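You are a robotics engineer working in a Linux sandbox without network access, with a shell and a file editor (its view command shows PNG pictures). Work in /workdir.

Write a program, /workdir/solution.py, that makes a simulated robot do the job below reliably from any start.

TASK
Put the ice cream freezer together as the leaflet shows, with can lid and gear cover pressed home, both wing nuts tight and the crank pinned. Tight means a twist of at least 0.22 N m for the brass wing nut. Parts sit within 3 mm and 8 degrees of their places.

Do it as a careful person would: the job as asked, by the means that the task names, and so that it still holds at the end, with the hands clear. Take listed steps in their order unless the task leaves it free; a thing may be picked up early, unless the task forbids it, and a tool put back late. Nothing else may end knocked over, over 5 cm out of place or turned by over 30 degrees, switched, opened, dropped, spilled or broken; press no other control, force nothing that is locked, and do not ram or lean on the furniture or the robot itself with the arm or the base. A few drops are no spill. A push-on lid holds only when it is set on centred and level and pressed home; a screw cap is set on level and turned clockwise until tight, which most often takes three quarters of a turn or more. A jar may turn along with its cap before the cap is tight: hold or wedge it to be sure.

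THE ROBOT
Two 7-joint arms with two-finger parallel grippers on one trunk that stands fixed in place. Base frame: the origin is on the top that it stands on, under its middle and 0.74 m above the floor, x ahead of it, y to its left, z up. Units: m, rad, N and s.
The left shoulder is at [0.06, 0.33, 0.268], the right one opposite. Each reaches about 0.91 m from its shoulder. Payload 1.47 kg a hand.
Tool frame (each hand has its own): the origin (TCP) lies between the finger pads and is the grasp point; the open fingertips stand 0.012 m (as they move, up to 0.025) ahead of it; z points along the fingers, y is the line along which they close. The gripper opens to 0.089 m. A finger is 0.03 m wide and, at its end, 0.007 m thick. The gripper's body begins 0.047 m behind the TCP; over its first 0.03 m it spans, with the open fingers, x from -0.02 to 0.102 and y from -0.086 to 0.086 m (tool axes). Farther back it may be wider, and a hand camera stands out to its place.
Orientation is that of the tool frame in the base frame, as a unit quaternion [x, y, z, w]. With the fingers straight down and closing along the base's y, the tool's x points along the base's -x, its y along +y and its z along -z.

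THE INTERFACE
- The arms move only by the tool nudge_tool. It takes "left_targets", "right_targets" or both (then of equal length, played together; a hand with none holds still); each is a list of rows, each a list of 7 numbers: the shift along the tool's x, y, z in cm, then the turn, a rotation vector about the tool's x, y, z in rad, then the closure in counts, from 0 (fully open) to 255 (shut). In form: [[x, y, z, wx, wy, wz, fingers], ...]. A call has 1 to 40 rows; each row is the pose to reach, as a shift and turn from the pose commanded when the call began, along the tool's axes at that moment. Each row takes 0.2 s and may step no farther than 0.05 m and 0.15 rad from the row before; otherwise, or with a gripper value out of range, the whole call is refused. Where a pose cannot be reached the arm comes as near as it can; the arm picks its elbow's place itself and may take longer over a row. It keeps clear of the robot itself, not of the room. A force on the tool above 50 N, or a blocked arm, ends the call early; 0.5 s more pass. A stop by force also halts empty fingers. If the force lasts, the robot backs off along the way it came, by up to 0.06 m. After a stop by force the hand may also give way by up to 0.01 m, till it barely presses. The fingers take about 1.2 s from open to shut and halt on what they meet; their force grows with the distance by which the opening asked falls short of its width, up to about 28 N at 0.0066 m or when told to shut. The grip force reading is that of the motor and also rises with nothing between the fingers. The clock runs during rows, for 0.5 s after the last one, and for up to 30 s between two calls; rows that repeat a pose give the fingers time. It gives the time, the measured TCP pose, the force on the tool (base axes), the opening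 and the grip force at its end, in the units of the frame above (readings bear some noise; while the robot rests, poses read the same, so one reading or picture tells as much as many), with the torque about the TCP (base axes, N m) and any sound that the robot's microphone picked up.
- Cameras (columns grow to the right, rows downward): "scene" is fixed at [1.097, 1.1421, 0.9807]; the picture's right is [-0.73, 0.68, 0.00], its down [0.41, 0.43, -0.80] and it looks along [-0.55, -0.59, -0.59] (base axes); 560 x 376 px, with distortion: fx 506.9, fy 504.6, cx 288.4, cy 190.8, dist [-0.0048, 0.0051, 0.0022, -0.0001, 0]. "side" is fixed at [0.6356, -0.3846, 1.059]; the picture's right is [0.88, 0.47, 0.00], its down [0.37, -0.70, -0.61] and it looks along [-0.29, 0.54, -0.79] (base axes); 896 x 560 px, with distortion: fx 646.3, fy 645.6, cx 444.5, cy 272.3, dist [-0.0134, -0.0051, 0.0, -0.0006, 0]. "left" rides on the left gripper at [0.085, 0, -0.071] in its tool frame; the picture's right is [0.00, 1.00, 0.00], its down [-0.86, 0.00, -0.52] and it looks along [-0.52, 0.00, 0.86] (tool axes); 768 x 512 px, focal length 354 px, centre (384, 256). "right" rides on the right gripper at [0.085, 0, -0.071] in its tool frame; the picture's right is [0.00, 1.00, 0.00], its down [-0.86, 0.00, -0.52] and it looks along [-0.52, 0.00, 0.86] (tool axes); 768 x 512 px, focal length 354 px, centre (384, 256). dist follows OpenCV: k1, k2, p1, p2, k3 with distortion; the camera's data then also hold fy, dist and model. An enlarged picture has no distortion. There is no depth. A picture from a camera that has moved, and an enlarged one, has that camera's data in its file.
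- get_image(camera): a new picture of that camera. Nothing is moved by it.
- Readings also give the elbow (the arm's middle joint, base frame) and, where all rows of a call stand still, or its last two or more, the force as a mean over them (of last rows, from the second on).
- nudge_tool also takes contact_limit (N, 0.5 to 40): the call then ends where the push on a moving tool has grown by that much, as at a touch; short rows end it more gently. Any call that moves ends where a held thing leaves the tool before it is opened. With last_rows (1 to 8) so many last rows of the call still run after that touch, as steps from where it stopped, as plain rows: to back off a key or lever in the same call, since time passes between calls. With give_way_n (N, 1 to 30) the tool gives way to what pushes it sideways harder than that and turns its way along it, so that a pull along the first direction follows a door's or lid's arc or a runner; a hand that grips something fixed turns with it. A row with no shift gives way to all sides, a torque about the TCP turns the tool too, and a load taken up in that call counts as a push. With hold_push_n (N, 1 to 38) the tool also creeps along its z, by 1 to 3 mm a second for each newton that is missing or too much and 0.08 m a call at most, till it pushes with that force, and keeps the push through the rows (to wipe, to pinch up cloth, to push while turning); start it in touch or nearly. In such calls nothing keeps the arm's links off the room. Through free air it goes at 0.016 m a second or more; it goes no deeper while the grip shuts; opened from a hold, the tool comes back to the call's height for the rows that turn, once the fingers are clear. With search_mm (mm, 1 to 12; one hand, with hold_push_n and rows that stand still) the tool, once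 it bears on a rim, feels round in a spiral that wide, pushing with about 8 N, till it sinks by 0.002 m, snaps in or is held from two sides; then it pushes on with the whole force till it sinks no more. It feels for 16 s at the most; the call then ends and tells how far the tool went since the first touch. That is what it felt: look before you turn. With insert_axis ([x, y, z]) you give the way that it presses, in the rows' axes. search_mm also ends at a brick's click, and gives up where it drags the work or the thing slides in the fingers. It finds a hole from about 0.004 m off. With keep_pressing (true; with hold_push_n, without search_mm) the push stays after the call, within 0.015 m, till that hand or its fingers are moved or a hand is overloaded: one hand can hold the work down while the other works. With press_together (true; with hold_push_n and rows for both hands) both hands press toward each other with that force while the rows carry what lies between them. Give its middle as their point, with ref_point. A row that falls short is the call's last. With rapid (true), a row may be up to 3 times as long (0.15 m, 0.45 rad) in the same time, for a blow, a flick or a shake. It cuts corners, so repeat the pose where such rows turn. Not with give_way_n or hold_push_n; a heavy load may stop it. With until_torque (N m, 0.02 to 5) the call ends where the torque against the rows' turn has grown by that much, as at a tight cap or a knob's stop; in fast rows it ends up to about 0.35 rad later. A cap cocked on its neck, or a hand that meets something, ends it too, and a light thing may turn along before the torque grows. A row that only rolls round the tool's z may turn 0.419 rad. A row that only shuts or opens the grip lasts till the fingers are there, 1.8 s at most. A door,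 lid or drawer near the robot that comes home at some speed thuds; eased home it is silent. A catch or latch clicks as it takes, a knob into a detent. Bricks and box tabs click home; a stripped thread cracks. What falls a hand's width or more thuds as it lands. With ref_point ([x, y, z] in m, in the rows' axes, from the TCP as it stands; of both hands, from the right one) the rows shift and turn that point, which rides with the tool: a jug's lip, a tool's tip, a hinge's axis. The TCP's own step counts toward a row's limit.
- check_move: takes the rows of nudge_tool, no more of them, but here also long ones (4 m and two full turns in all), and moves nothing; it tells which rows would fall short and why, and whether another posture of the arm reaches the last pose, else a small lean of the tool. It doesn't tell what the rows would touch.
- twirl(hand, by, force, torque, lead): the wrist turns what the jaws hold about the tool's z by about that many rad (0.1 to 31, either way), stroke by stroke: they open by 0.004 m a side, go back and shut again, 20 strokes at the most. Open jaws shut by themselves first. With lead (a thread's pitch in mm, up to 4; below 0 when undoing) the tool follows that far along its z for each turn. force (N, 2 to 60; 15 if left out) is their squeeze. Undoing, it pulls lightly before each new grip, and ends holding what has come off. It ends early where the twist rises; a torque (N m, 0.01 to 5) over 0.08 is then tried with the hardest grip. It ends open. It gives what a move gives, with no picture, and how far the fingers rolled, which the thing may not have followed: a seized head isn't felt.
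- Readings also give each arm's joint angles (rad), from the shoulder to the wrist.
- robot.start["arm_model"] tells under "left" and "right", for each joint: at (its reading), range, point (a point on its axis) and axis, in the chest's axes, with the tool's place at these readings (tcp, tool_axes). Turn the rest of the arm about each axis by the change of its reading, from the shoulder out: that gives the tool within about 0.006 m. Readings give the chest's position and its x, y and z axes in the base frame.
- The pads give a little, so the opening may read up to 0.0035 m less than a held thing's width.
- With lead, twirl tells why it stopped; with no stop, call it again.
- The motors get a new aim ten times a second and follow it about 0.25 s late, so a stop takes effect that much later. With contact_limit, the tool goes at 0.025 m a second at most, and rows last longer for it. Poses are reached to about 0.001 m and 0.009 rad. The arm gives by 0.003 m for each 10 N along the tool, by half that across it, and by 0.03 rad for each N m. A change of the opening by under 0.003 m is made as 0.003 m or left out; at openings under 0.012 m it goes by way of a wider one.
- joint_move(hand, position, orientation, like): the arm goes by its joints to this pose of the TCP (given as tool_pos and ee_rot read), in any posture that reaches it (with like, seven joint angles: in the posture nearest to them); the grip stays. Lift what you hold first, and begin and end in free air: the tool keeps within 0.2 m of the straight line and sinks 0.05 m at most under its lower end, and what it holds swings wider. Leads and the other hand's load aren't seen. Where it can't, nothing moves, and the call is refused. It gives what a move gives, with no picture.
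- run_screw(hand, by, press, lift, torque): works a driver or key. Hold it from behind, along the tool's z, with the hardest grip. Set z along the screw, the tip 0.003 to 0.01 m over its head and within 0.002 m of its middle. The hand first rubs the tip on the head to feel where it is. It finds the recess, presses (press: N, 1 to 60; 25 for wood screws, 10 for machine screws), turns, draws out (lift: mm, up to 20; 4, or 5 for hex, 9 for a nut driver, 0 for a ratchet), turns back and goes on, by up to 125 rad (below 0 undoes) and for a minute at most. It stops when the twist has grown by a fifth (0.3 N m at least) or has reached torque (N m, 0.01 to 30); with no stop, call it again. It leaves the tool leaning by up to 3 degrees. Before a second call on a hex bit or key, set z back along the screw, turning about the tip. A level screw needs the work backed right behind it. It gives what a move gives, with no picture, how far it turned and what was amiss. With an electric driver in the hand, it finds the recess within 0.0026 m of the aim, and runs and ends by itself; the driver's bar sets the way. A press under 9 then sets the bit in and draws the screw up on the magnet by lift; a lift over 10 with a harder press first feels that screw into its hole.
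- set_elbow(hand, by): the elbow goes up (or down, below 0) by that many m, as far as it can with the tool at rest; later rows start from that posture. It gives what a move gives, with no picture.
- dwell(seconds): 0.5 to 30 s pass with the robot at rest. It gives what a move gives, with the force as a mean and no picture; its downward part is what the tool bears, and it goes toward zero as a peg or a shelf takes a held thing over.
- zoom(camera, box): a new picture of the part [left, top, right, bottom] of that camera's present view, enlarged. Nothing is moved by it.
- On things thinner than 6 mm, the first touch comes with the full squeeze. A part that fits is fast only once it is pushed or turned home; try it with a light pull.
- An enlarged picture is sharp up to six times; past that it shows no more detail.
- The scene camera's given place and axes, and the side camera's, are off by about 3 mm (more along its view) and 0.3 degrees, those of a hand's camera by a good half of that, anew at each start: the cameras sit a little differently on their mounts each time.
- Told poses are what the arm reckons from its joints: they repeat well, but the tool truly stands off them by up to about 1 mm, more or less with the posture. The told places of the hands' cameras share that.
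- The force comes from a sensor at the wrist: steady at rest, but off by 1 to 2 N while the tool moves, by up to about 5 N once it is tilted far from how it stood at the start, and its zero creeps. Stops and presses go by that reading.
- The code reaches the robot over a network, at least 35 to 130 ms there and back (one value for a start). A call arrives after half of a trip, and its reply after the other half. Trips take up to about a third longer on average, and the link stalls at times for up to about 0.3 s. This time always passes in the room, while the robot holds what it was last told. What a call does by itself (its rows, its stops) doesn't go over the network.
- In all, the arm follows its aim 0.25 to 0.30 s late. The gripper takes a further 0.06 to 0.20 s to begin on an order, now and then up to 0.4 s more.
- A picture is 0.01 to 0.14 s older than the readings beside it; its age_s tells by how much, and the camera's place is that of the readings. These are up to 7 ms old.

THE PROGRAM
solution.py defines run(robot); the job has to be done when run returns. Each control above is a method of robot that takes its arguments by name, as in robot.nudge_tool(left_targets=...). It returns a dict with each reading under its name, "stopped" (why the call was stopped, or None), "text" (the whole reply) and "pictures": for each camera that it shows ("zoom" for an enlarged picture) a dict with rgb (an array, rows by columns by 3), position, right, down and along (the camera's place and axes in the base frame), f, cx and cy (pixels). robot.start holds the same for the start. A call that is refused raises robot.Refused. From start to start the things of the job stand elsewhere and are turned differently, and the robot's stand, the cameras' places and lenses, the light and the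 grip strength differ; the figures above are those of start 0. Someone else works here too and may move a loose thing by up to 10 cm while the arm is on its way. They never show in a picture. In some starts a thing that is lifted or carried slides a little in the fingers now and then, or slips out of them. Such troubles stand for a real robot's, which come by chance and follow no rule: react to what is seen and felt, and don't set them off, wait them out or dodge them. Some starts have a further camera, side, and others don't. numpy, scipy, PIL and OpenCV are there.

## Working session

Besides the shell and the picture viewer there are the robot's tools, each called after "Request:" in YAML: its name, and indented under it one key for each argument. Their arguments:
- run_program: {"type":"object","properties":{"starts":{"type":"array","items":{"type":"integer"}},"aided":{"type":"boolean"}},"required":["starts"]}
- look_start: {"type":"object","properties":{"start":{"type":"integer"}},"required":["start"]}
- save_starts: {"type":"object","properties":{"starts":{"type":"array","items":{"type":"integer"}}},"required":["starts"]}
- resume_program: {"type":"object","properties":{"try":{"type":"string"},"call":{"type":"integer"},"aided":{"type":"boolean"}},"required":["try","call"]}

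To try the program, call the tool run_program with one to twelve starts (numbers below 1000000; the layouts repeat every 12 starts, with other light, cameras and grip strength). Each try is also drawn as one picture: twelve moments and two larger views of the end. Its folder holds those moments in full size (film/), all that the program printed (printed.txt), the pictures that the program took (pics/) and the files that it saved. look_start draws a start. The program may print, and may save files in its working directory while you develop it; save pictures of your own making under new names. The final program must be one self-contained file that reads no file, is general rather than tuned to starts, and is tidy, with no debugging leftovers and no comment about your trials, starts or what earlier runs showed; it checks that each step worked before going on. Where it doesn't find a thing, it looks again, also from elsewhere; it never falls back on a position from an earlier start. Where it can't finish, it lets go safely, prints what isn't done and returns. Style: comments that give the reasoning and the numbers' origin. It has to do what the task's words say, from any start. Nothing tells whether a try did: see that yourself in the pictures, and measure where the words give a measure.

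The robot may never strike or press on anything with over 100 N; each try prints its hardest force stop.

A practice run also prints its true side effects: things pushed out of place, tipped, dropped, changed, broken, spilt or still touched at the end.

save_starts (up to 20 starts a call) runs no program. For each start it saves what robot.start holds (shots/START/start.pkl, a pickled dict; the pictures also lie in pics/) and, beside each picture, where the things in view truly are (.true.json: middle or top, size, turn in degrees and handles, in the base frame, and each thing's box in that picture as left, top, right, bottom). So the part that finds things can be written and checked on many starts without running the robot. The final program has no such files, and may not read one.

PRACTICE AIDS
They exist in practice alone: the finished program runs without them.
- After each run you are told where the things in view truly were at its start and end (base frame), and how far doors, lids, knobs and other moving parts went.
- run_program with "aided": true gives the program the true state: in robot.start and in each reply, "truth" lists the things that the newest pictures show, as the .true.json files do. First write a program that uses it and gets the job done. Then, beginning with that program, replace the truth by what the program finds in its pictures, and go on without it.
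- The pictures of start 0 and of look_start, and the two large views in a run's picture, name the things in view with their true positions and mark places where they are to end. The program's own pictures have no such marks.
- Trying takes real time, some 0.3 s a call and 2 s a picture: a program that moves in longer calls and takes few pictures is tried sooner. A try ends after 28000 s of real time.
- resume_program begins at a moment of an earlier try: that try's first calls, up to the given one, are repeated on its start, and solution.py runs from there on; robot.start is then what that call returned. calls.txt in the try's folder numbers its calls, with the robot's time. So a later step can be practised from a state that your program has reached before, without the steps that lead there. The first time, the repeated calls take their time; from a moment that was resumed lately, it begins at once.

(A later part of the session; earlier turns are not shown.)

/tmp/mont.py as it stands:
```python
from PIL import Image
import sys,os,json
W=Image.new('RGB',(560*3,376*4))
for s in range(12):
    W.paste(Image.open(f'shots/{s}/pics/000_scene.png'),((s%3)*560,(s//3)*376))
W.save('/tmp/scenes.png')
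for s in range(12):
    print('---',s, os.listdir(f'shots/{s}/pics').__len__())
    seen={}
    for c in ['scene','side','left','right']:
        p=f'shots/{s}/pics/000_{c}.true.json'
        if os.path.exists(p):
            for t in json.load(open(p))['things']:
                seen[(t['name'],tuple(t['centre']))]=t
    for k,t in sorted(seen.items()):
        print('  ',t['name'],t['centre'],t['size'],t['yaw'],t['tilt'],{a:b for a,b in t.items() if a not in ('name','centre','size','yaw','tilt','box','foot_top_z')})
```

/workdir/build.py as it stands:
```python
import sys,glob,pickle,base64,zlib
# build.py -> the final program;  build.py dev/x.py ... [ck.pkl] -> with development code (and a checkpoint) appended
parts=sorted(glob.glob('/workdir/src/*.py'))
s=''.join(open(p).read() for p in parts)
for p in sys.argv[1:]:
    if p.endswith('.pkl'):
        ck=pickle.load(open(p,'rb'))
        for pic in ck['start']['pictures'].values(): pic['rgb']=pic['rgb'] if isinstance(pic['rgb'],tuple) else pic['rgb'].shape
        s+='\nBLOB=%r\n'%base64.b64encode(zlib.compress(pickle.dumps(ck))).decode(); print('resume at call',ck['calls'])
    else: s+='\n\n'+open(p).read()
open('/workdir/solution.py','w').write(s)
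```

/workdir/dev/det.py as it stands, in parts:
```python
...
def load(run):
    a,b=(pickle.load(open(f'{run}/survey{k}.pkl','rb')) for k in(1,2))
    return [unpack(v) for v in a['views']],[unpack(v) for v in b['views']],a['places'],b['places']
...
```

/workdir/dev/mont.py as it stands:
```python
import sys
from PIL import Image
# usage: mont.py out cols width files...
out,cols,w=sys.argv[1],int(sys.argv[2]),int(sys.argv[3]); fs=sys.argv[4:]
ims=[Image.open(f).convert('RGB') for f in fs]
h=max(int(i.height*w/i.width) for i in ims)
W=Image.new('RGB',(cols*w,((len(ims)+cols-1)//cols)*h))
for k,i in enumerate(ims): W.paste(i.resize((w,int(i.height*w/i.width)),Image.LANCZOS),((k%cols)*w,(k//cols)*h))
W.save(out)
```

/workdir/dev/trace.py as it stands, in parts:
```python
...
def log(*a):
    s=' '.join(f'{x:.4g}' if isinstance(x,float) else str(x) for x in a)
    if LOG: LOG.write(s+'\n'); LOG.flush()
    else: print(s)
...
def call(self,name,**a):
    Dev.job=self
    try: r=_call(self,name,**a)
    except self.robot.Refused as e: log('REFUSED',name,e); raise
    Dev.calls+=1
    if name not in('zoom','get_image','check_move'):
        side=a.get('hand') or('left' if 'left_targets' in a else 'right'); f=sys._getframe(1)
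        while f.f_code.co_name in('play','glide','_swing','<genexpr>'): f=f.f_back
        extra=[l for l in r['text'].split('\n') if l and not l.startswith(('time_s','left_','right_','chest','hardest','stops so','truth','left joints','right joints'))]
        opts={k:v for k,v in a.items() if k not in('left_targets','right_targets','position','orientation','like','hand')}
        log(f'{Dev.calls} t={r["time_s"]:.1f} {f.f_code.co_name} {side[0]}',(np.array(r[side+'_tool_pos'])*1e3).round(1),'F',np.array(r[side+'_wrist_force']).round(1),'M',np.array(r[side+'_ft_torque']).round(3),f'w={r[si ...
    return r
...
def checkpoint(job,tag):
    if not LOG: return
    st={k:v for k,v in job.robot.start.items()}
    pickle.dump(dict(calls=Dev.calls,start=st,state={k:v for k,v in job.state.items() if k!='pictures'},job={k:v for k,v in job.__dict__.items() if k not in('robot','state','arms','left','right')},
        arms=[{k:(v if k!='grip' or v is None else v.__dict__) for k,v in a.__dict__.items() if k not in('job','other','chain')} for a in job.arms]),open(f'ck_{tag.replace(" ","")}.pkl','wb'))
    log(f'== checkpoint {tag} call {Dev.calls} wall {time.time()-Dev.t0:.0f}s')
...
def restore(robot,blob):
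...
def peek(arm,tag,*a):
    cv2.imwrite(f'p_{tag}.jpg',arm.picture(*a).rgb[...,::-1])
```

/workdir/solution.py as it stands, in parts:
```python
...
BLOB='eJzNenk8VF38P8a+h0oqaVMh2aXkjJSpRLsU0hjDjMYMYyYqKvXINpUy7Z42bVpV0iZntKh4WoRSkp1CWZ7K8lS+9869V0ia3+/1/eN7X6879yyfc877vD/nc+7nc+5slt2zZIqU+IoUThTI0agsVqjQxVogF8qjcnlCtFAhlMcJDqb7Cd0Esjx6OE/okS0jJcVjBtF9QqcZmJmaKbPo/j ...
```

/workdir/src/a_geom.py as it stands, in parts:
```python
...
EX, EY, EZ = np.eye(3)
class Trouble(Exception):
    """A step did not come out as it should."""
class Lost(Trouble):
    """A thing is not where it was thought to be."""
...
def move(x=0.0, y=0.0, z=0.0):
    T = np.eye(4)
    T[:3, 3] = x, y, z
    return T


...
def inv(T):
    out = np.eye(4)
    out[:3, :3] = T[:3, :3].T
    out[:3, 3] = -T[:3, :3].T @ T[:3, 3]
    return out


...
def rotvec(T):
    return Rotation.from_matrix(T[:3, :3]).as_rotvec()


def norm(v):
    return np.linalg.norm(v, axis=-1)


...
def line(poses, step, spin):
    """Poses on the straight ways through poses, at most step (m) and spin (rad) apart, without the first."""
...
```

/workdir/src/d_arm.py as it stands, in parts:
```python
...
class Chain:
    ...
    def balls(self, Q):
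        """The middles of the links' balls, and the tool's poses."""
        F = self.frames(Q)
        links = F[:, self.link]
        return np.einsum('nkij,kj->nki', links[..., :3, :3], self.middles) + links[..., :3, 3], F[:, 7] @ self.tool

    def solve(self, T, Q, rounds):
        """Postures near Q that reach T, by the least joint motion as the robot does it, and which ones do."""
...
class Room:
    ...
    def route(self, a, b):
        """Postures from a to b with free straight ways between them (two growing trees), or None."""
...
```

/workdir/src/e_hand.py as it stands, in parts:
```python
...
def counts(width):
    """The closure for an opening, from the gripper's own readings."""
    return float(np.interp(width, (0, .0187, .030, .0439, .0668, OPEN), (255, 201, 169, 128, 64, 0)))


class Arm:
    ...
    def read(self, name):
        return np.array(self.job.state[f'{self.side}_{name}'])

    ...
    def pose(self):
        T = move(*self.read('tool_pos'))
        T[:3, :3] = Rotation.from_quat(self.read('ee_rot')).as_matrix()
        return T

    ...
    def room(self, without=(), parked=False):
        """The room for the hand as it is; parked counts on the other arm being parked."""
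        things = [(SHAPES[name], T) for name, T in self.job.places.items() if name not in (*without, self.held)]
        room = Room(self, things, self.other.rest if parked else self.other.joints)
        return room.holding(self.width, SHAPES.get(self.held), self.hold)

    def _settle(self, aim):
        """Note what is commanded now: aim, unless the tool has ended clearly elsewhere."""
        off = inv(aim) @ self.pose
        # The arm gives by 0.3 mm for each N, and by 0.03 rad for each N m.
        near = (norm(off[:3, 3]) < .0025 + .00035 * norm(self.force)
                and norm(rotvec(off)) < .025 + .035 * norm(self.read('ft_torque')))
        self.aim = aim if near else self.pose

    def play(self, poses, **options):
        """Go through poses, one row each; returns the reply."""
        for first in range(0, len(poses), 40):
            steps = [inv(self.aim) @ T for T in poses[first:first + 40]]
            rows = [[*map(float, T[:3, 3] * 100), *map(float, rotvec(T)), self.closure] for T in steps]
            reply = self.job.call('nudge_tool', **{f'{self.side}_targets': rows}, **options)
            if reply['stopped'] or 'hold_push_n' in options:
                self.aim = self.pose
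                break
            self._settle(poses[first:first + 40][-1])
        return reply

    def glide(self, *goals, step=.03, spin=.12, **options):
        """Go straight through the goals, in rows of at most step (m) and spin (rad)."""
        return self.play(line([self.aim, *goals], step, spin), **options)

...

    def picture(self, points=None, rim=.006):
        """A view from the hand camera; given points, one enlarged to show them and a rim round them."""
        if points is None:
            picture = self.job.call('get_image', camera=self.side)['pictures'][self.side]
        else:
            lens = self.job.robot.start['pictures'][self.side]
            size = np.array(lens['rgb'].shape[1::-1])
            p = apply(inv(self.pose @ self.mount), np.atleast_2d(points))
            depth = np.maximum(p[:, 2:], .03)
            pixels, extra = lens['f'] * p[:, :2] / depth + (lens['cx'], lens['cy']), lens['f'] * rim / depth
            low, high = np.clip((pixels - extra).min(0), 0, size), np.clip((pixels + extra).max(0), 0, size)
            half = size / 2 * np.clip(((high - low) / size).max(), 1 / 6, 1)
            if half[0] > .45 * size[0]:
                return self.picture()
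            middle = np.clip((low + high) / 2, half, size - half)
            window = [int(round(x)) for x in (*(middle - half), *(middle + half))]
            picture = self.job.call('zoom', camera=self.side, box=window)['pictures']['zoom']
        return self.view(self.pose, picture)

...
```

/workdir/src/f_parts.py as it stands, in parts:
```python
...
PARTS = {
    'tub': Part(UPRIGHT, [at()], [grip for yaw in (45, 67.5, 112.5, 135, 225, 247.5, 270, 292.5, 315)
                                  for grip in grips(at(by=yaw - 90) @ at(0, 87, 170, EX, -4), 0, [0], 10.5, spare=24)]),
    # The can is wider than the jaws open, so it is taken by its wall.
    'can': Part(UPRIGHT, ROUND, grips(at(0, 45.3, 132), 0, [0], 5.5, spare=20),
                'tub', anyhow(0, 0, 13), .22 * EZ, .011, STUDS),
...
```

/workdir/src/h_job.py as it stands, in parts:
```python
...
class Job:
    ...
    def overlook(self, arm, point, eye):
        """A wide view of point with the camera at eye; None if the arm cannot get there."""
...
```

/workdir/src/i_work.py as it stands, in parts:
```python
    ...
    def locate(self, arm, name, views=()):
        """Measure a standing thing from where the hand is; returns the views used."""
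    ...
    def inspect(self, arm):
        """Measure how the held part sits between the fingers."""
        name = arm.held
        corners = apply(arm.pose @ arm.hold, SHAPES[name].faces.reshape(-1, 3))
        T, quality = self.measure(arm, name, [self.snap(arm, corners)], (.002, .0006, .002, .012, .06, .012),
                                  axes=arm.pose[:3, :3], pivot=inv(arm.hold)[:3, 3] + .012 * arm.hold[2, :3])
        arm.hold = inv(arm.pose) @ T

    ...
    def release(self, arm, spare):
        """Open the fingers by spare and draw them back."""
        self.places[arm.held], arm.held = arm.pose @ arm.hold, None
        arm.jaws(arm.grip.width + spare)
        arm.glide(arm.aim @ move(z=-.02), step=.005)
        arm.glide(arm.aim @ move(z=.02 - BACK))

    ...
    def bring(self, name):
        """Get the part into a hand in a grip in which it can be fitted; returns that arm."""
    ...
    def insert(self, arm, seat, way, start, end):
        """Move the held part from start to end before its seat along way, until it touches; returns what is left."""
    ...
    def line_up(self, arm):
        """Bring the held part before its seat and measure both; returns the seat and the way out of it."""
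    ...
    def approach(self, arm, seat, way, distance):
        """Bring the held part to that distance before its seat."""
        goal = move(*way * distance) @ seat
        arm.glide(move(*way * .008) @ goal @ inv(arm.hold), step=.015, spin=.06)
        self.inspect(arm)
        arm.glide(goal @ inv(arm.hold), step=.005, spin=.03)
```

View /workdir/start0/pics/000_side.png

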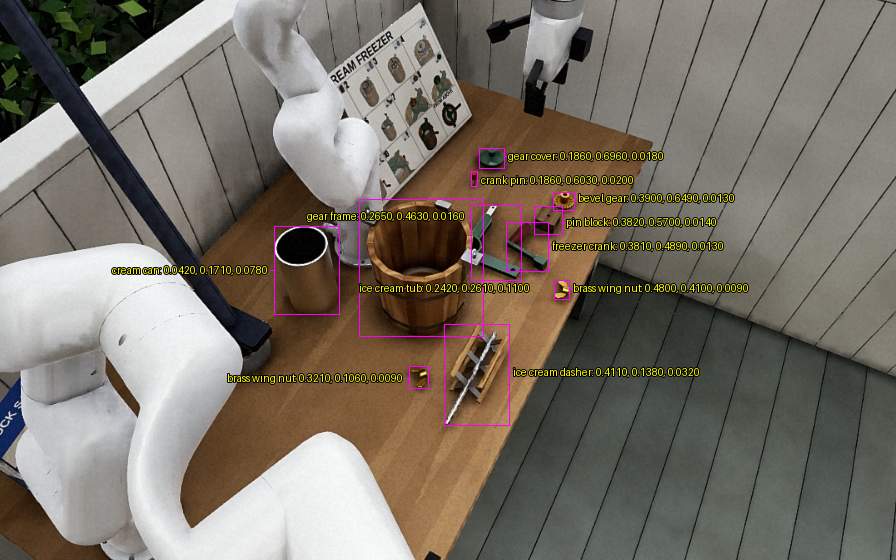

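View /workdir/runs/012_start10/film.png

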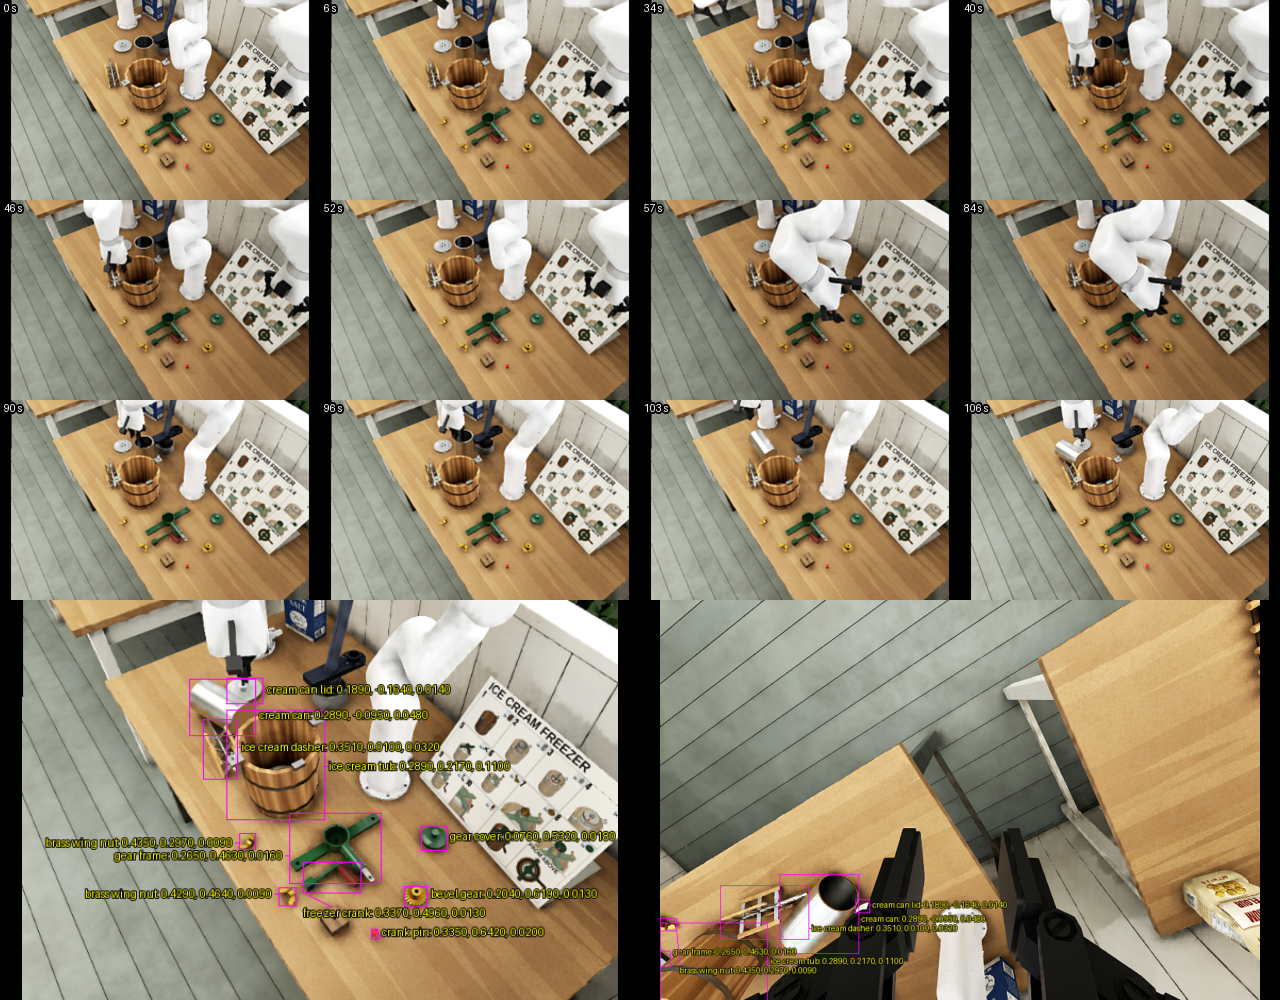

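```bash
cd /workdir; tail -n 12 runs/012_start10/calls.txt | cut -c1-400; ls runs/012_start10/film; cat runs/012_start10/printed.txt | tail -5; python3 - <<'E'
import pickle
s=pickle.load(open('shots/0/start.pkl','rb'))
print(s['text'][:3000])
E
```

```text
47 88.9 s zoom
48 90.0 s nudge_tool
49 90.1 s zoom
50 93.5 s nudge_tool
51 94.9 s nudge_tool
52 96.5 s nudge_tool
53 96.5 s zoom
54 99.3 s zoom
55 102.8 s joint_move
56 104.4 s joint_move
57 105.5 s joint_move
58 105.5 s zoom
00_0s.png
01_6s.png
02_34s.png
03_40s.png
04_46s.png
05_52s.png
06_57s.png
07_84s.png
08_90s.png
09_96s.png
10_103s.png
11_106s.png
time_s: 0.0
left_tool_pos: [0.3636, 0.4788, 0.4034]
left_ee_rot: [-0.002, 1.0, 0.0, -0.001]
left_wrist_force: [0.0, 0.0, 0.0]
left_ft_torque: [0.0, 0.0, 0.0]
left_width: 0.0888
left_grasp_force: 0.0
left_joint angles: [-0.321, -0.436, -0.096, 1.955, -0.042, 1.623, 2.733]
left_elbow: [-0.014, 0.311, 0.556]
right_tool_pos: [0.5496, -0.3299, 0.3573]
right_ee_rot: [0.0, 1.0, 0.001, 0.0]
right_wrist_force: [0.0, 0.0, 0.0]
right_ft_torque: [0.0, 0.0, 0.0]
right_width: 0.0888
right_grasp_force: 0.1
right_joint angles: [-1.838, -0.454, 1.504, 1.599, 0.454, 1.574, 2.803]
right_elbow: [0.1441, -0.223, 0.533]
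chest position: [-0.0002, -0.0, 0.2679]
chest axes: [[1.0, 0.0, 0.0], [0.0, 1.0, 0.0], [0.0, 0.0, 1.0]]
```

```bash
cd /workdir; cat > dev/x3.py <<'E'
def run(robot):
    job=restore(robot,BLOB); arm=job.left; name='can'
    for k in range(5):
        arm.glide(move(z=.04)@arm.aim,step=.01)
    job.inspect(arm)
    for k in range(6):
        arm.glide(move(.025,.033)@arm.aim,step=.01)
        if arm.width<.002: break
    job.inspect(arm)
E
python3 build.py dev/layouts.py dev/common.py dev/trace.py dev/x3.py runs/011_start10/ck_canheld.pkl
```

```text
resume at call 53
```

Request:
resume_program:
  try: "011_start10"
  call: 53

```text
start 10: the program ran to its end; ended at 114 s after 13 calls; force stops 0; side effects: ic can is still touched; picture: runs/013_start10/film.png
truly, at the start (base frame, m): ice cream tub middle [0.27, 0.251, 0.11], turned 90.0 degrees; cream can middle [0.153, 0.036, 0.078], turned 16.0 degrees; ice cream dasher middle [0.341, 0.009, 0.032], turned -109.0 degrees; gear frame middle [0.265, 0.463, 0.016], turned 90.0 degrees; bevel gear middle [0.204, 0.619, 0.013], turned -176.0 degrees; freezer crank middle [0.337, 0.496, 0.013], turned 95.0 degrees; crank pin middle [0.335, 0.642, 0.02], turned 142.0 degrees; cream can lid middle [0.19, -0.153, 0.014], turned -92.0 degrees; brass wing nut middle [0.429, 0.464, 0.009], turned 95.0 degrees; brass wing nut middle [0.435, 0.297, 0.009], turned 26.0 degrees; gear cover middle [0.076, 0.532, 0.018], turned 148.0 degrees; leaflet middle [-0.1, 0.588, 0.133], turned 86.0 degrees
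truly, at the end (base frame, m): ice cream tub middle [0.289, 0.217, 0.11], turned 90.0 degrees; cream can middle [0.305, 0.232, 0.314], turned 18.0 degrees; ice cream dasher middle [0.341, 0.009, 0.032], turned -109.0 degrees; gear frame middle [0.265, 0.463, 0.016], turned 90.0 degrees; bevel gear middle [0.204, 0.619, 0.013], turned -176.0 degrees; freezer crank middle [0.337, 0.496, 0.013], turned 95.0 degrees; crank pin middle [0.335, 0.642, 0.02], turned 142.0 degrees; cream can lid middle [0.19, -0.153, 0.014], turned -92.0 degrees; brass wing nut middle [0.429, 0.464, 0.009], turned 95.0 degrees; brass wing nut middle [0.435, 0.297, 0.009], turned 26.0 degrees; gear cover middle [0.076, 0.532, 0.018], turned 148.0 degrees
```

```bash
cd /workdir; cat runs/013_start10/log.txt | cut -c1-250
```

```text
54 t=98.2 run l [175.   -3.6 238. ] F [ 0.  -0.2 -3.1] M [-0.06 -0.08  0.  ] w=5.2  
55 t=99.6 run l [175.5  -3.4 278.1] F [-0.1 -0.1 -3. ] M [-0.09 -0.09  0.  ] w=5.2  
56 t=101.0 run l [175.8  -3.4 317.6] F [ 0.2 -0.3 -3. ] M [-0.06 -0.04  0.  ] w=5.2  
57 t=102.4 run l [175.9  -3.5 357.7] F [-0.1 -0.1 -2.7] M [-0.1  -0.08  0.  ] w=5.2  
58 t=103.8 run l [175.5  -3.5 397.2] F [-0.1 -0.1 -2.9] M [-0.09 -0.08 -0.01] w=5.2  
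  fit#1 inspect can n=1 q=[0.83] d= [-0.05 -0.06 -0.01] r= [-0.09 -0.03  0.07]
60 t=105.6 run l [200.4  29.2 397.9] F [-0.2 -0.2 -2.7] M [-0.07 -0.11 -0.01] w=5.2  
61 t=107.2 run l [225.6  62.4 397.3] F [-0.5 -0.2 -2.7] M [-0.08 -0.14  0.  ] w=5.2  
62 t=108.8 run l [250.6  95.4 397.4] F [ 0.2 -0.2 -2.7] M [-0.09 -0.05  0.  ] w=4.8  
63 t=110.4 run l [275.3 128.6 397.9] F [-0.2 -0.2 -2.7] M [-0.09 -0.1   0.  ] w=4.8  
64 t=112.0 run l [300.8 160.8 397.5] F [-0.1 -0.3 -2.6] M [-0.06 -0.09  0.  ] w=4.8  
65 t=113.6 run l [325.8 194.4 397.6] F [-0.1 -0.1 -2.9] M [-0.09 -0.08 -0.01] w=4.8  
  fit#2 inspect can n=1 q=[0.78] d= [-0.2   0.29  2.08] r= [-0.18  0.21  0.04]
```

View /workdir/runs/013_start10/f002_can.jpg

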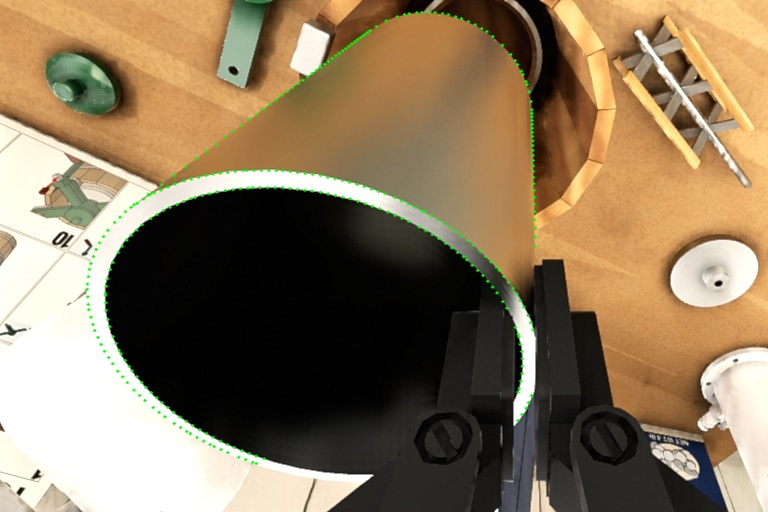

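```bash
cd /workdir; python3 - <<'E'
import re
p='src/e_hand.py'; s=open(p).read()
old=s[s.index("    def play(self"):s.index("    def picture(self")]
new='''    def _check_load(self):
        if self.held and self.width < self.grip.width - .0045:
            name, self.held = self.held, None
            self.job.places[name] = self.pose @ self.hold
            raise Lost(name)

    def play(self, poses, **options):
        """Go through poses, one row each; returns the reply."""
        for first in range(0, len(poses), 40):
            steps = [inv(self.aim) @ T for T in poses[first:first + 40]]
            rows = [[*map(float, T[:3, 3] * 100), *map(float, rotvec(T)), self.closure] for T in steps]
            reply = self.job.call('nudge_tool', **{f'{self.side}_targets': rows}, **options)
            if reply['stopped'] or 'hold_push_n' in options:
                self.aim = self.pose
                break
            self._settle(poses[first:first + 40][-1])
        self._check_load()
        return reply

    def glide(self, *goals, step=.03, spin=.12, **options):
        """Go straight through the goals, in rows of at most step (m) and spin (rad)."""
        return self.play(line([self.aim, *goals], min(step, .015) if self.held else step, spin), **options)

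    def jaws(self, width):
        self.closure = counts(width)
        return self.play([self.aim])

    def travel(self, goal):
        """Bring the arm to the posture goal through free air."""
        for _ in range(4):
            way = self.room().route(self.joints, goal)
            if way is None:
                raise Trouble(f'the {self.side} arm finds no free way')
            if all((self._carry if self.held else self._swing)(a, b) for a, b in zip(way, way[1:])):
                return
        raise Trouble(f'the {self.side} arm does not get where it should')

    def _swing(self, a, b):
        """One straight way in joint space, in pieces that the robot takes as they are."""
        T = self.chain.pose(b)
        path = self.chain.balls(np.linspace(a, b, 9))[1][:, :3, 3]
        bow = norm(path - np.linspace(path[0], path[-1], 9)).max()
        if bow > .1 or path[:, 2].min() < path[[0, -1], 2].min() - .025:
            return self._swing(a, (a + b) / 2) and self._swing((a + b) / 2, b)
        try:
            reply = self.job.call('joint_move', hand=self.side, position=T[:3, 3].tolist(), like=b.tolist(),
                                  orientation=Rotation.from_matrix(T[:3, :3]).as_quat().tolist())
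        except self.job.robot.Refused as refusal:
            raise Trouble(f'the {self.side} arm refuses a way: {refusal}') from None
        self._settle(T)
        self._check_load()
        if reply['stopped']:
            raise Trouble(f'the {self.side} arm was stopped on its way: {reply["stopped"]}')
        return np.abs(self.joints - b).max() < .15

    def _carry(self, a, b):
        """The same way with a load: slowly, by rows. These let the elbow drift, so it is set right now and then."""
        tools = self.chain.balls(np.linspace(a, b, 21))[1]
        pace = max(max(norm(B[:3, 3] - A[:3, 3]) / .018, norm(rotvec(inv(A) @ B)) / .08) for A, B in zip(tools, tools[1:]))
        way = np.linspace(a, b, int(max(20 * pace, np.abs(b - a).max() / .1)) + 2)[1:]
        rows, posture = [], self.joints
        for k, planned in enumerate(way, 1):
            rows.append(self.chain.pose(planned))
            posture = self.chain.solve(rows[-1], posture[None], 6)[0][0]
            if k == len(way) or np.abs(posture - planned).max() > .15:
                if self.play(rows)['stopped']:
                    raise Trouble(f'the {self.side} arm was stopped on its way')
                if np.abs(self.joints - planned).max() > .05 and not self._swing(self.joints, planned):
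                    return False
                rows, posture = [], self.joints
        return True

'''
open(p,'w').write(s.replace(old,new))
E
sed -i "s/'_swing','<genexpr>'/'_swing','_carry','<genexpr>'/" dev/trace.py
cat > dev/x3.py <<'E'
def run(robot):
    job=restore(robot,BLOB); arm=job.left
    for name in('can','dasher'):
        if name!='can': arm=job.bring(name); checkpoint(job,name+'held')
        seat,way=job.line_up(arm); part=PARTS[name]
        job.approach(arm,seat,way,.2 if name=='can' else part.entry+.025); peek(arm,name+'0')
        left=job.insert(arm,seat,way,.2 if name=='can' else part.entry+.025,-.006); log('LEFT',name,left*1e3); peek(arm,name+'1')
        job.release(arm,.01); peek(arm,name+'2'); job.locate(arm,name)
        log(name,'in tub',(inv(job.places['tub'])@job.places[name])[:3,3]*1e3)
        if name=='can':
            c=job.places['can'][:3,3]
            if job.overlook(arm,c,c+EZ*.33): peek(arm,'inside',c,.05)
        checkpoint(job,'after'+name)
E
python3 build.py dev/layouts.py dev/common.py dev/trace.py dev/x3.py runs/011_start10/ck_canheld.pkl
```

```text
resume at call 53
```

Request:
resume_program:
  try: "011_start10"
  call: 53

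```text
start 10: the program ran to its end; ended at 203 s after 74 calls; force stops 0; side effects: none; picture: runs/014_start10/film.png
truly, at the start (base frame, m): ice cream tub middle [0.27, 0.251, 0.11], turned 90.0 degrees; cream can middle [0.153, 0.036, 0.078], turned 16.0 degrees; ice cream dasher middle [0.341, 0.009, 0.032], turned -109.0 degrees; gear frame middle [0.265, 0.463, 0.016], turned 90.0 degrees; bevel gear middle [0.204, 0.619, 0.013], turned -176.0 degrees; freezer crank middle [0.337, 0.496, 0.013], turned 95.0 degrees; crank pin middle [0.335, 0.642, 0.02], turned 142.0 degrees; cream can lid middle [0.19, -0.153, 0.014], turned -92.0 degrees; brass wing nut middle [0.429, 0.464, 0.009], turned 95.0 degrees; brass wing nut middle [0.435, 0.297, 0.009], turned 26.0 degrees; gear cover middle [0.076, 0.532, 0.018], turned 148.0 degrees; leaflet middle [-0.1, 0.588, 0.133], turned 86.0 degrees
truly, at the end (base frame, m): ice cream tub middle [0.289, 0.217, 0.11], turned 90.0 degrees; cream can middle [0.29, 0.216, 0.102], turned 48.0 degrees; ice cream dasher middle [0.291, 0.216, 0.131], turned 45.0 degrees; gear frame middle [0.265, 0.463, 0.016], turned 90.0 degrees; bevel gear middle [0.204, 0.619, 0.013], turned -176.0 degrees; freezer crank middle [0.337, 0.496, 0.013], turned 95.0 degrees; crank pin middle [0.335, 0.642, 0.02], turned 142.0 degrees; cream can lid middle [0.19, -0.153, 0.014], turned -92.0 degrees; brass wing nut middle [0.429, 0.464, 0.009], turned 95.0 degrees; brass wing nut middle [0.435, 0.297, 0.009], turned 26.0 degrees; gear cover middle [0.076, 0.532, 0.018], turned 148.0 degrees; pin block middle [0.382, 0.57, 0.014], turned 90.0 degrees
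```

```bash
cd /workdir; d=$(ls -d runs/* | tail -1); echo $d; cat $d/log.txt | cut -c1-250; cat $d/printed.txt | tail
```

```text
runs/014_start10
54 t=102.3 travel l [293.3  24.9 369.6] F [-0.1 -0.1 -3. ] M [-0.07 -0.12  0.  ] w=5.2  
55 t=103.4 travel l [293.3  24.8 369.5] F [ 0.1 -0.1 -2.6] M [-0.08 -0.09 -0.01] w=5.2  
56 t=106.8 travel l [334.5 169.9 550.1] F [ 0.  -0.3 -3. ] M [-0.01 -0.13  0.  ] w=5.2  
57 t=107.8 travel l [334.3 169.5 550.3] F [ 0.   0.  -2.8] M [-0.06 -0.11 -0.01] w=5.2  
58 t=108.9 travel l [328.5 193.1 570.7] F [ 0.  -0.2 -3. ] M [-0.03 -0.11  0.  ] w=5.2  
59 t=109.7 travel l [328.  193.2 570.9] F [ 0.1 -0.2 -2.8] M [-0.04 -0.1   0.  ] w=5.2  
60 t=112.9 travel l [327.5 193.  390.5] F [-0.1 -0.2 -2.8] M [-0.03 -0.13  0.  ] w=5.2  
  fit#1 inspect can n=1 q=[0.83] d= [ 0.15  0.04 -0.05] r= [-0.18  0.23 -0.03]
62 t=115.4 sight l [408.  112.4 390.6] F [-0.2 -0.3 -3.1] M [-0.02 -0.16  0.  ] w=5.2  
65 t=118.6 sight l [288.2 233.6 391.1] F [-0.1 -0.2 -2.8] M [-0.02 -0.12  0.  ] w=5.2  
67 t=120.2 sight l [328.2 192.5 391.2] F [ 0.   0.  -2.8] M [-0.06 -0.1  -0.01] w=5.2  
  fit#2 sight tub n=3 q=[0.56 0.49 0.49] d= [0.31 0.71 0.11] r= [-0.06  0.05 -0.02]
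68 t=121.3 approach l [328.1 194.5 378.7] F [ 0.   0.1 -2.7] M [-0.07 -0.12  0.  ] w=5.2  
  fit#3 inspect can n=1 q=[0.78] d= [-0.03  0.01 -0.01] r= [-0.02  0.02 -0.02]
70 t=122.5 approach l [328.3 194.4 371.5] F [-0.2 -0.1 -2.5] M [-0.05 -0.16  0.  ] w=5.2  
72 t=131.2 insert l [328.9 194.1 212.2] F [ 0.1 -0.2 -2.6] M [-0.03 -0.12  0.  ] w=5.2 {'contact_limit': 5} 
73 t=133.4 insert l [328.8 193.9 183.7] F [ 0.  -0.1 -2. ] M [-0.02 -0.12  0.  ] w=4.8 {'contact_limit': 5} stopped in row 8 (left hand): the force on the tool changed by as much as was asked; the commanded pose now lies on the row's line, as far alo
LEFT can 12.87
75 t=134.4 jaws l [328.7 193.9 183.7] F [ 0.1 -0.2  0.1] M [ 0.03  0.04 -0.01] w=15.9  
76 t=135.8 release l [328.5 193.9 204. ] F [ 0.  -0.1  0. ] M [ 0.03 -0.02 -0.01] w=15.9  
77 t=136.9 release l [329.3 193.3 253.5] F [-0.1 -0.2  0.5] M [ 0.03 -0.03 -0.01] w=15.9  
  fit#4 locate can n=1 q=[0.54] d= [ 1.3  -0.26 -0.62] r= [ 0.   -0.62  0.  ]
can in tub [ 2.412  0.299 25.248]
80 t=138.6 travel l [267.  189.7 252.8] F [ 0.6 -1.2  0.5] M [0.13 0.09 0.07] w=15.9  
81 t=140.6 jaws l [266.8 189.7 253.6] F [ 0.4 -1.2  0.3] M [0.14 0.05 0.06] w=88.8  
== checkpoint aftercan call 83 wall 65s
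84 t=145.8 jaws l [266.8 189.7 253.5] F [ 0.4 -1.   0.3] M [0.12 0.05 0.06] w=28.9  
85 t=149.4 travel l [303.  -97.2 108.8] F [ 0.7 -1.2  0.6] M [0.14 0.1  0.04] w=28.9  
  fit#5 locate dasher n=1 q=[0.63] d= [ 1.73 -1.05 -0.26] r= [-0.15  0.1   0.29]
87 t=150.6 fetch l [309.5 -85.8  76.8] F [ 0.5 -1.2  0.6] M [0.14 0.07 0.05] w=28.9  
  fit#6 locate dasher n=2 q=[0.65 0.51] d= [-0.02 -0.08  0.2 ] r= [-0.07 -0.03 -0.04]
89 t=153.2 fetch l [313.4 -73.   44.6] F [ 0.6 -1.   0.7] M [0.12 0.09 0.05] w=28.9 {'contact_limit': 6} 
90 t=154.6 jaws l [313.4 -73.1  44.7] F [ 0.5 -1.   0.9] M [0.12 0.08 0.07] w=8.9  
91 t=156.0 lift l [313.7 -73.3  84.4] F [ 0.5 -1.1 -0.8] M [-0.03  0.11  0.04] w=8.9  
  fit#7 inspect dasher n=1 q=[0.36] d= [0.08 0.17 0.  ] r= [ 0.02 -0.08 -0.01]
== checkpoint dasherheld call 92 wall 83s
93 t=161.2 travel l [313.3 -73.4 263.6] F [ 0.2 -1.  -1. ] M [0.   0.08 0.02] w=8.9  
94 t=164.4 travel l [337.7  78.9 346.5] F [-0.1 -0.3 -0.8] M [-0.1  -0.08 -0.02] w=8.9  
95 t=165.5 travel l [337.5  79.  346. ] F [-0.2 -0.2 -0.7] M [-0.1  -0.09 -0.02] w=8.9  
96 t=166.4 travel l [336.7  87.7 355.9] F [-0.7 -0.2 -1.2] M [-0.1  -0.09 -0.02] w=8.9  
97 t=167.4 travel l [336.7  87.8 355.9] F [-0.4 -0.2 -1. ] M [-0.09 -0.08 -0.02] w=8.9  
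98 t=168.2 travel l [335.5  96.5 365.9] F [-0.5 -0.2 -0.8] M [-0.09 -0.13 -0.02] w=8.9  
99 t=169.2 travel l [336.1  97.4 366.6] F [-0.3  0.  -0.7] M [-0.12 -0.11 -0.01] w=8.9  
100 t=171.1 travel l [324.6 156.3 389.7] F [-0.7  0.7 -1.3] M [-0.15 -0.1   0.09] w=8.9  
101 t=172.1 travel l [325.2 157.  389.4] F [-0.9  0.5 -1.4] M [-0.14 -0.1   0.08] w=8.9  
102 t=173.5 travel l [313.8 188.8 408.6] F [-0.9  0.8 -1.5] M [-0.12 -0.08  0.14] w=8.9  
103 t=174.6 travel l [314.3 189.3 408.3] F [-1.1  0.7 -1.3] M [-0.1  -0.12  0.14] w=8.9  
104 t=175.8 travel l [304.4 208.7 423.2] F [-1.4  1.  -1.3] M [-0.06 -0.13  0.21] w=8.9  
105 t=176.8 travel l [304.7 208.4 423. ] F [-1.3  1.  -1.2] M [-0.07 -0.13  0.2 ] w=8.9  
106 t=177.8 travel l [298.8 220.4 432.3] F [-1.2  1.2 -1.8] M [-0.09 -0.05  0.23] w=8.9  
107 t=178.7 travel l [298.9 220.2 432.3] F [-1.2  1.  -1.6] M [-0.06 -0.06  0.21] w=8.9  
108 t=179.5 travel l [295.9 225.  437.4] F [-1.4  1.1 -1.6] M [-0.07 -0.07  0.24] w=8.9  
109 t=180.4 travel l [295.9 225.1 437.2] F [-1.3  1.2 -1.7] M [-0.09 -0.06  0.25] w=8.9  
  fit#8 inspect dasher n=1 q=[0.61] d= [-0.35  0.05 -0.47] r= [0.07 0.11 0.21]
111 t=182.4 sight l [295.8 304.9 437.7] F [-1.2  1.  -1.6] M [-0.05 -0.07  0.22] w=8.9  
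113 t=185.1 sight l [375.6 185.5 437.2] F [-1.5  1.3 -1.5] M [-0.07 -0.09  0.27] w=8.9  
115 t=186.9 sight l [296.  225.7 437.6] F [-1.3  1.  -1.5] M [-0.05 -0.07  0.23] w=8.9  
  fit#9 sight can n=2 q=[0.68 0.86] d= [-0.43 -0.49  0.33] r= [-0.03 -0.    0.  ]
116 t=188.4 approach l [296.  224.6 388. ] F [-1.3  1.1 -1.5] M [-0.06 -0.07  0.22] w=8.9  
  fit#10 inspect dasher n=1 q=[0.68] d= [-2.19 -0.14 -2.25] r= [-0.04  1.11 -0.08]
118 t=189.6 approach l [293.9 222.2 381.5] F [-1.3  1.2 -1.6] M [-0.08 -0.08  0.25] w=8.9  
120 t=198.3 insert l [295.3 222.1 221.8] F [-1.7  1.  -0.9] M [-0.09 -0.01  0.25] w=8.9 {'contact_limit': 5} 
121 t=199.5 insert l [295.2 222.  221.8] F [-1.5  1.   0.1] M [-0.1  -0.02  0.23] w=8.9 {'contact_limit': 5} stopped in row 3 (left hand): the force on the tool changed by as much as was asked; the commanded pose now lies on the row's line, as far al
LEFT dasher 2.788
123 t=200.6 jaws l [295.8 223.1 221.9] F [-1.2  1.2  0. ] M [-0.06 -0.08  0.24] w=18.9  
124 t=202.2 release l [309.  235.9 229.7] F [-1.4  1.  -0.2] M [-0.08 -0.08  0.22] w=18.9  
125 t=203.2 release l [341.4 268.5 250.1] F [-1.3  1.1 -0.2] M [-0.08 -0.08  0.23] w=18.9  
  fit#11 locate dasher n=1 q=[0.53] d= [ 1.96  1.42 -0.12] r= [-0.28  0.38  0.4 ]
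dasher in tub [ 2.11   0.667 31.228]
== checkpoint afterdasher call 127 wall 145s
```

```bash
cd /workdir/runs/014_start10; python3 ../../dev/mont.py /tmp/m.jpg 2 768 p_can0.jpg p_inside.jpg f004_can.jpg p_dasher0.jpg f010_dasher.jpg f011_dasher.jpg
```

```text
(no output)
```

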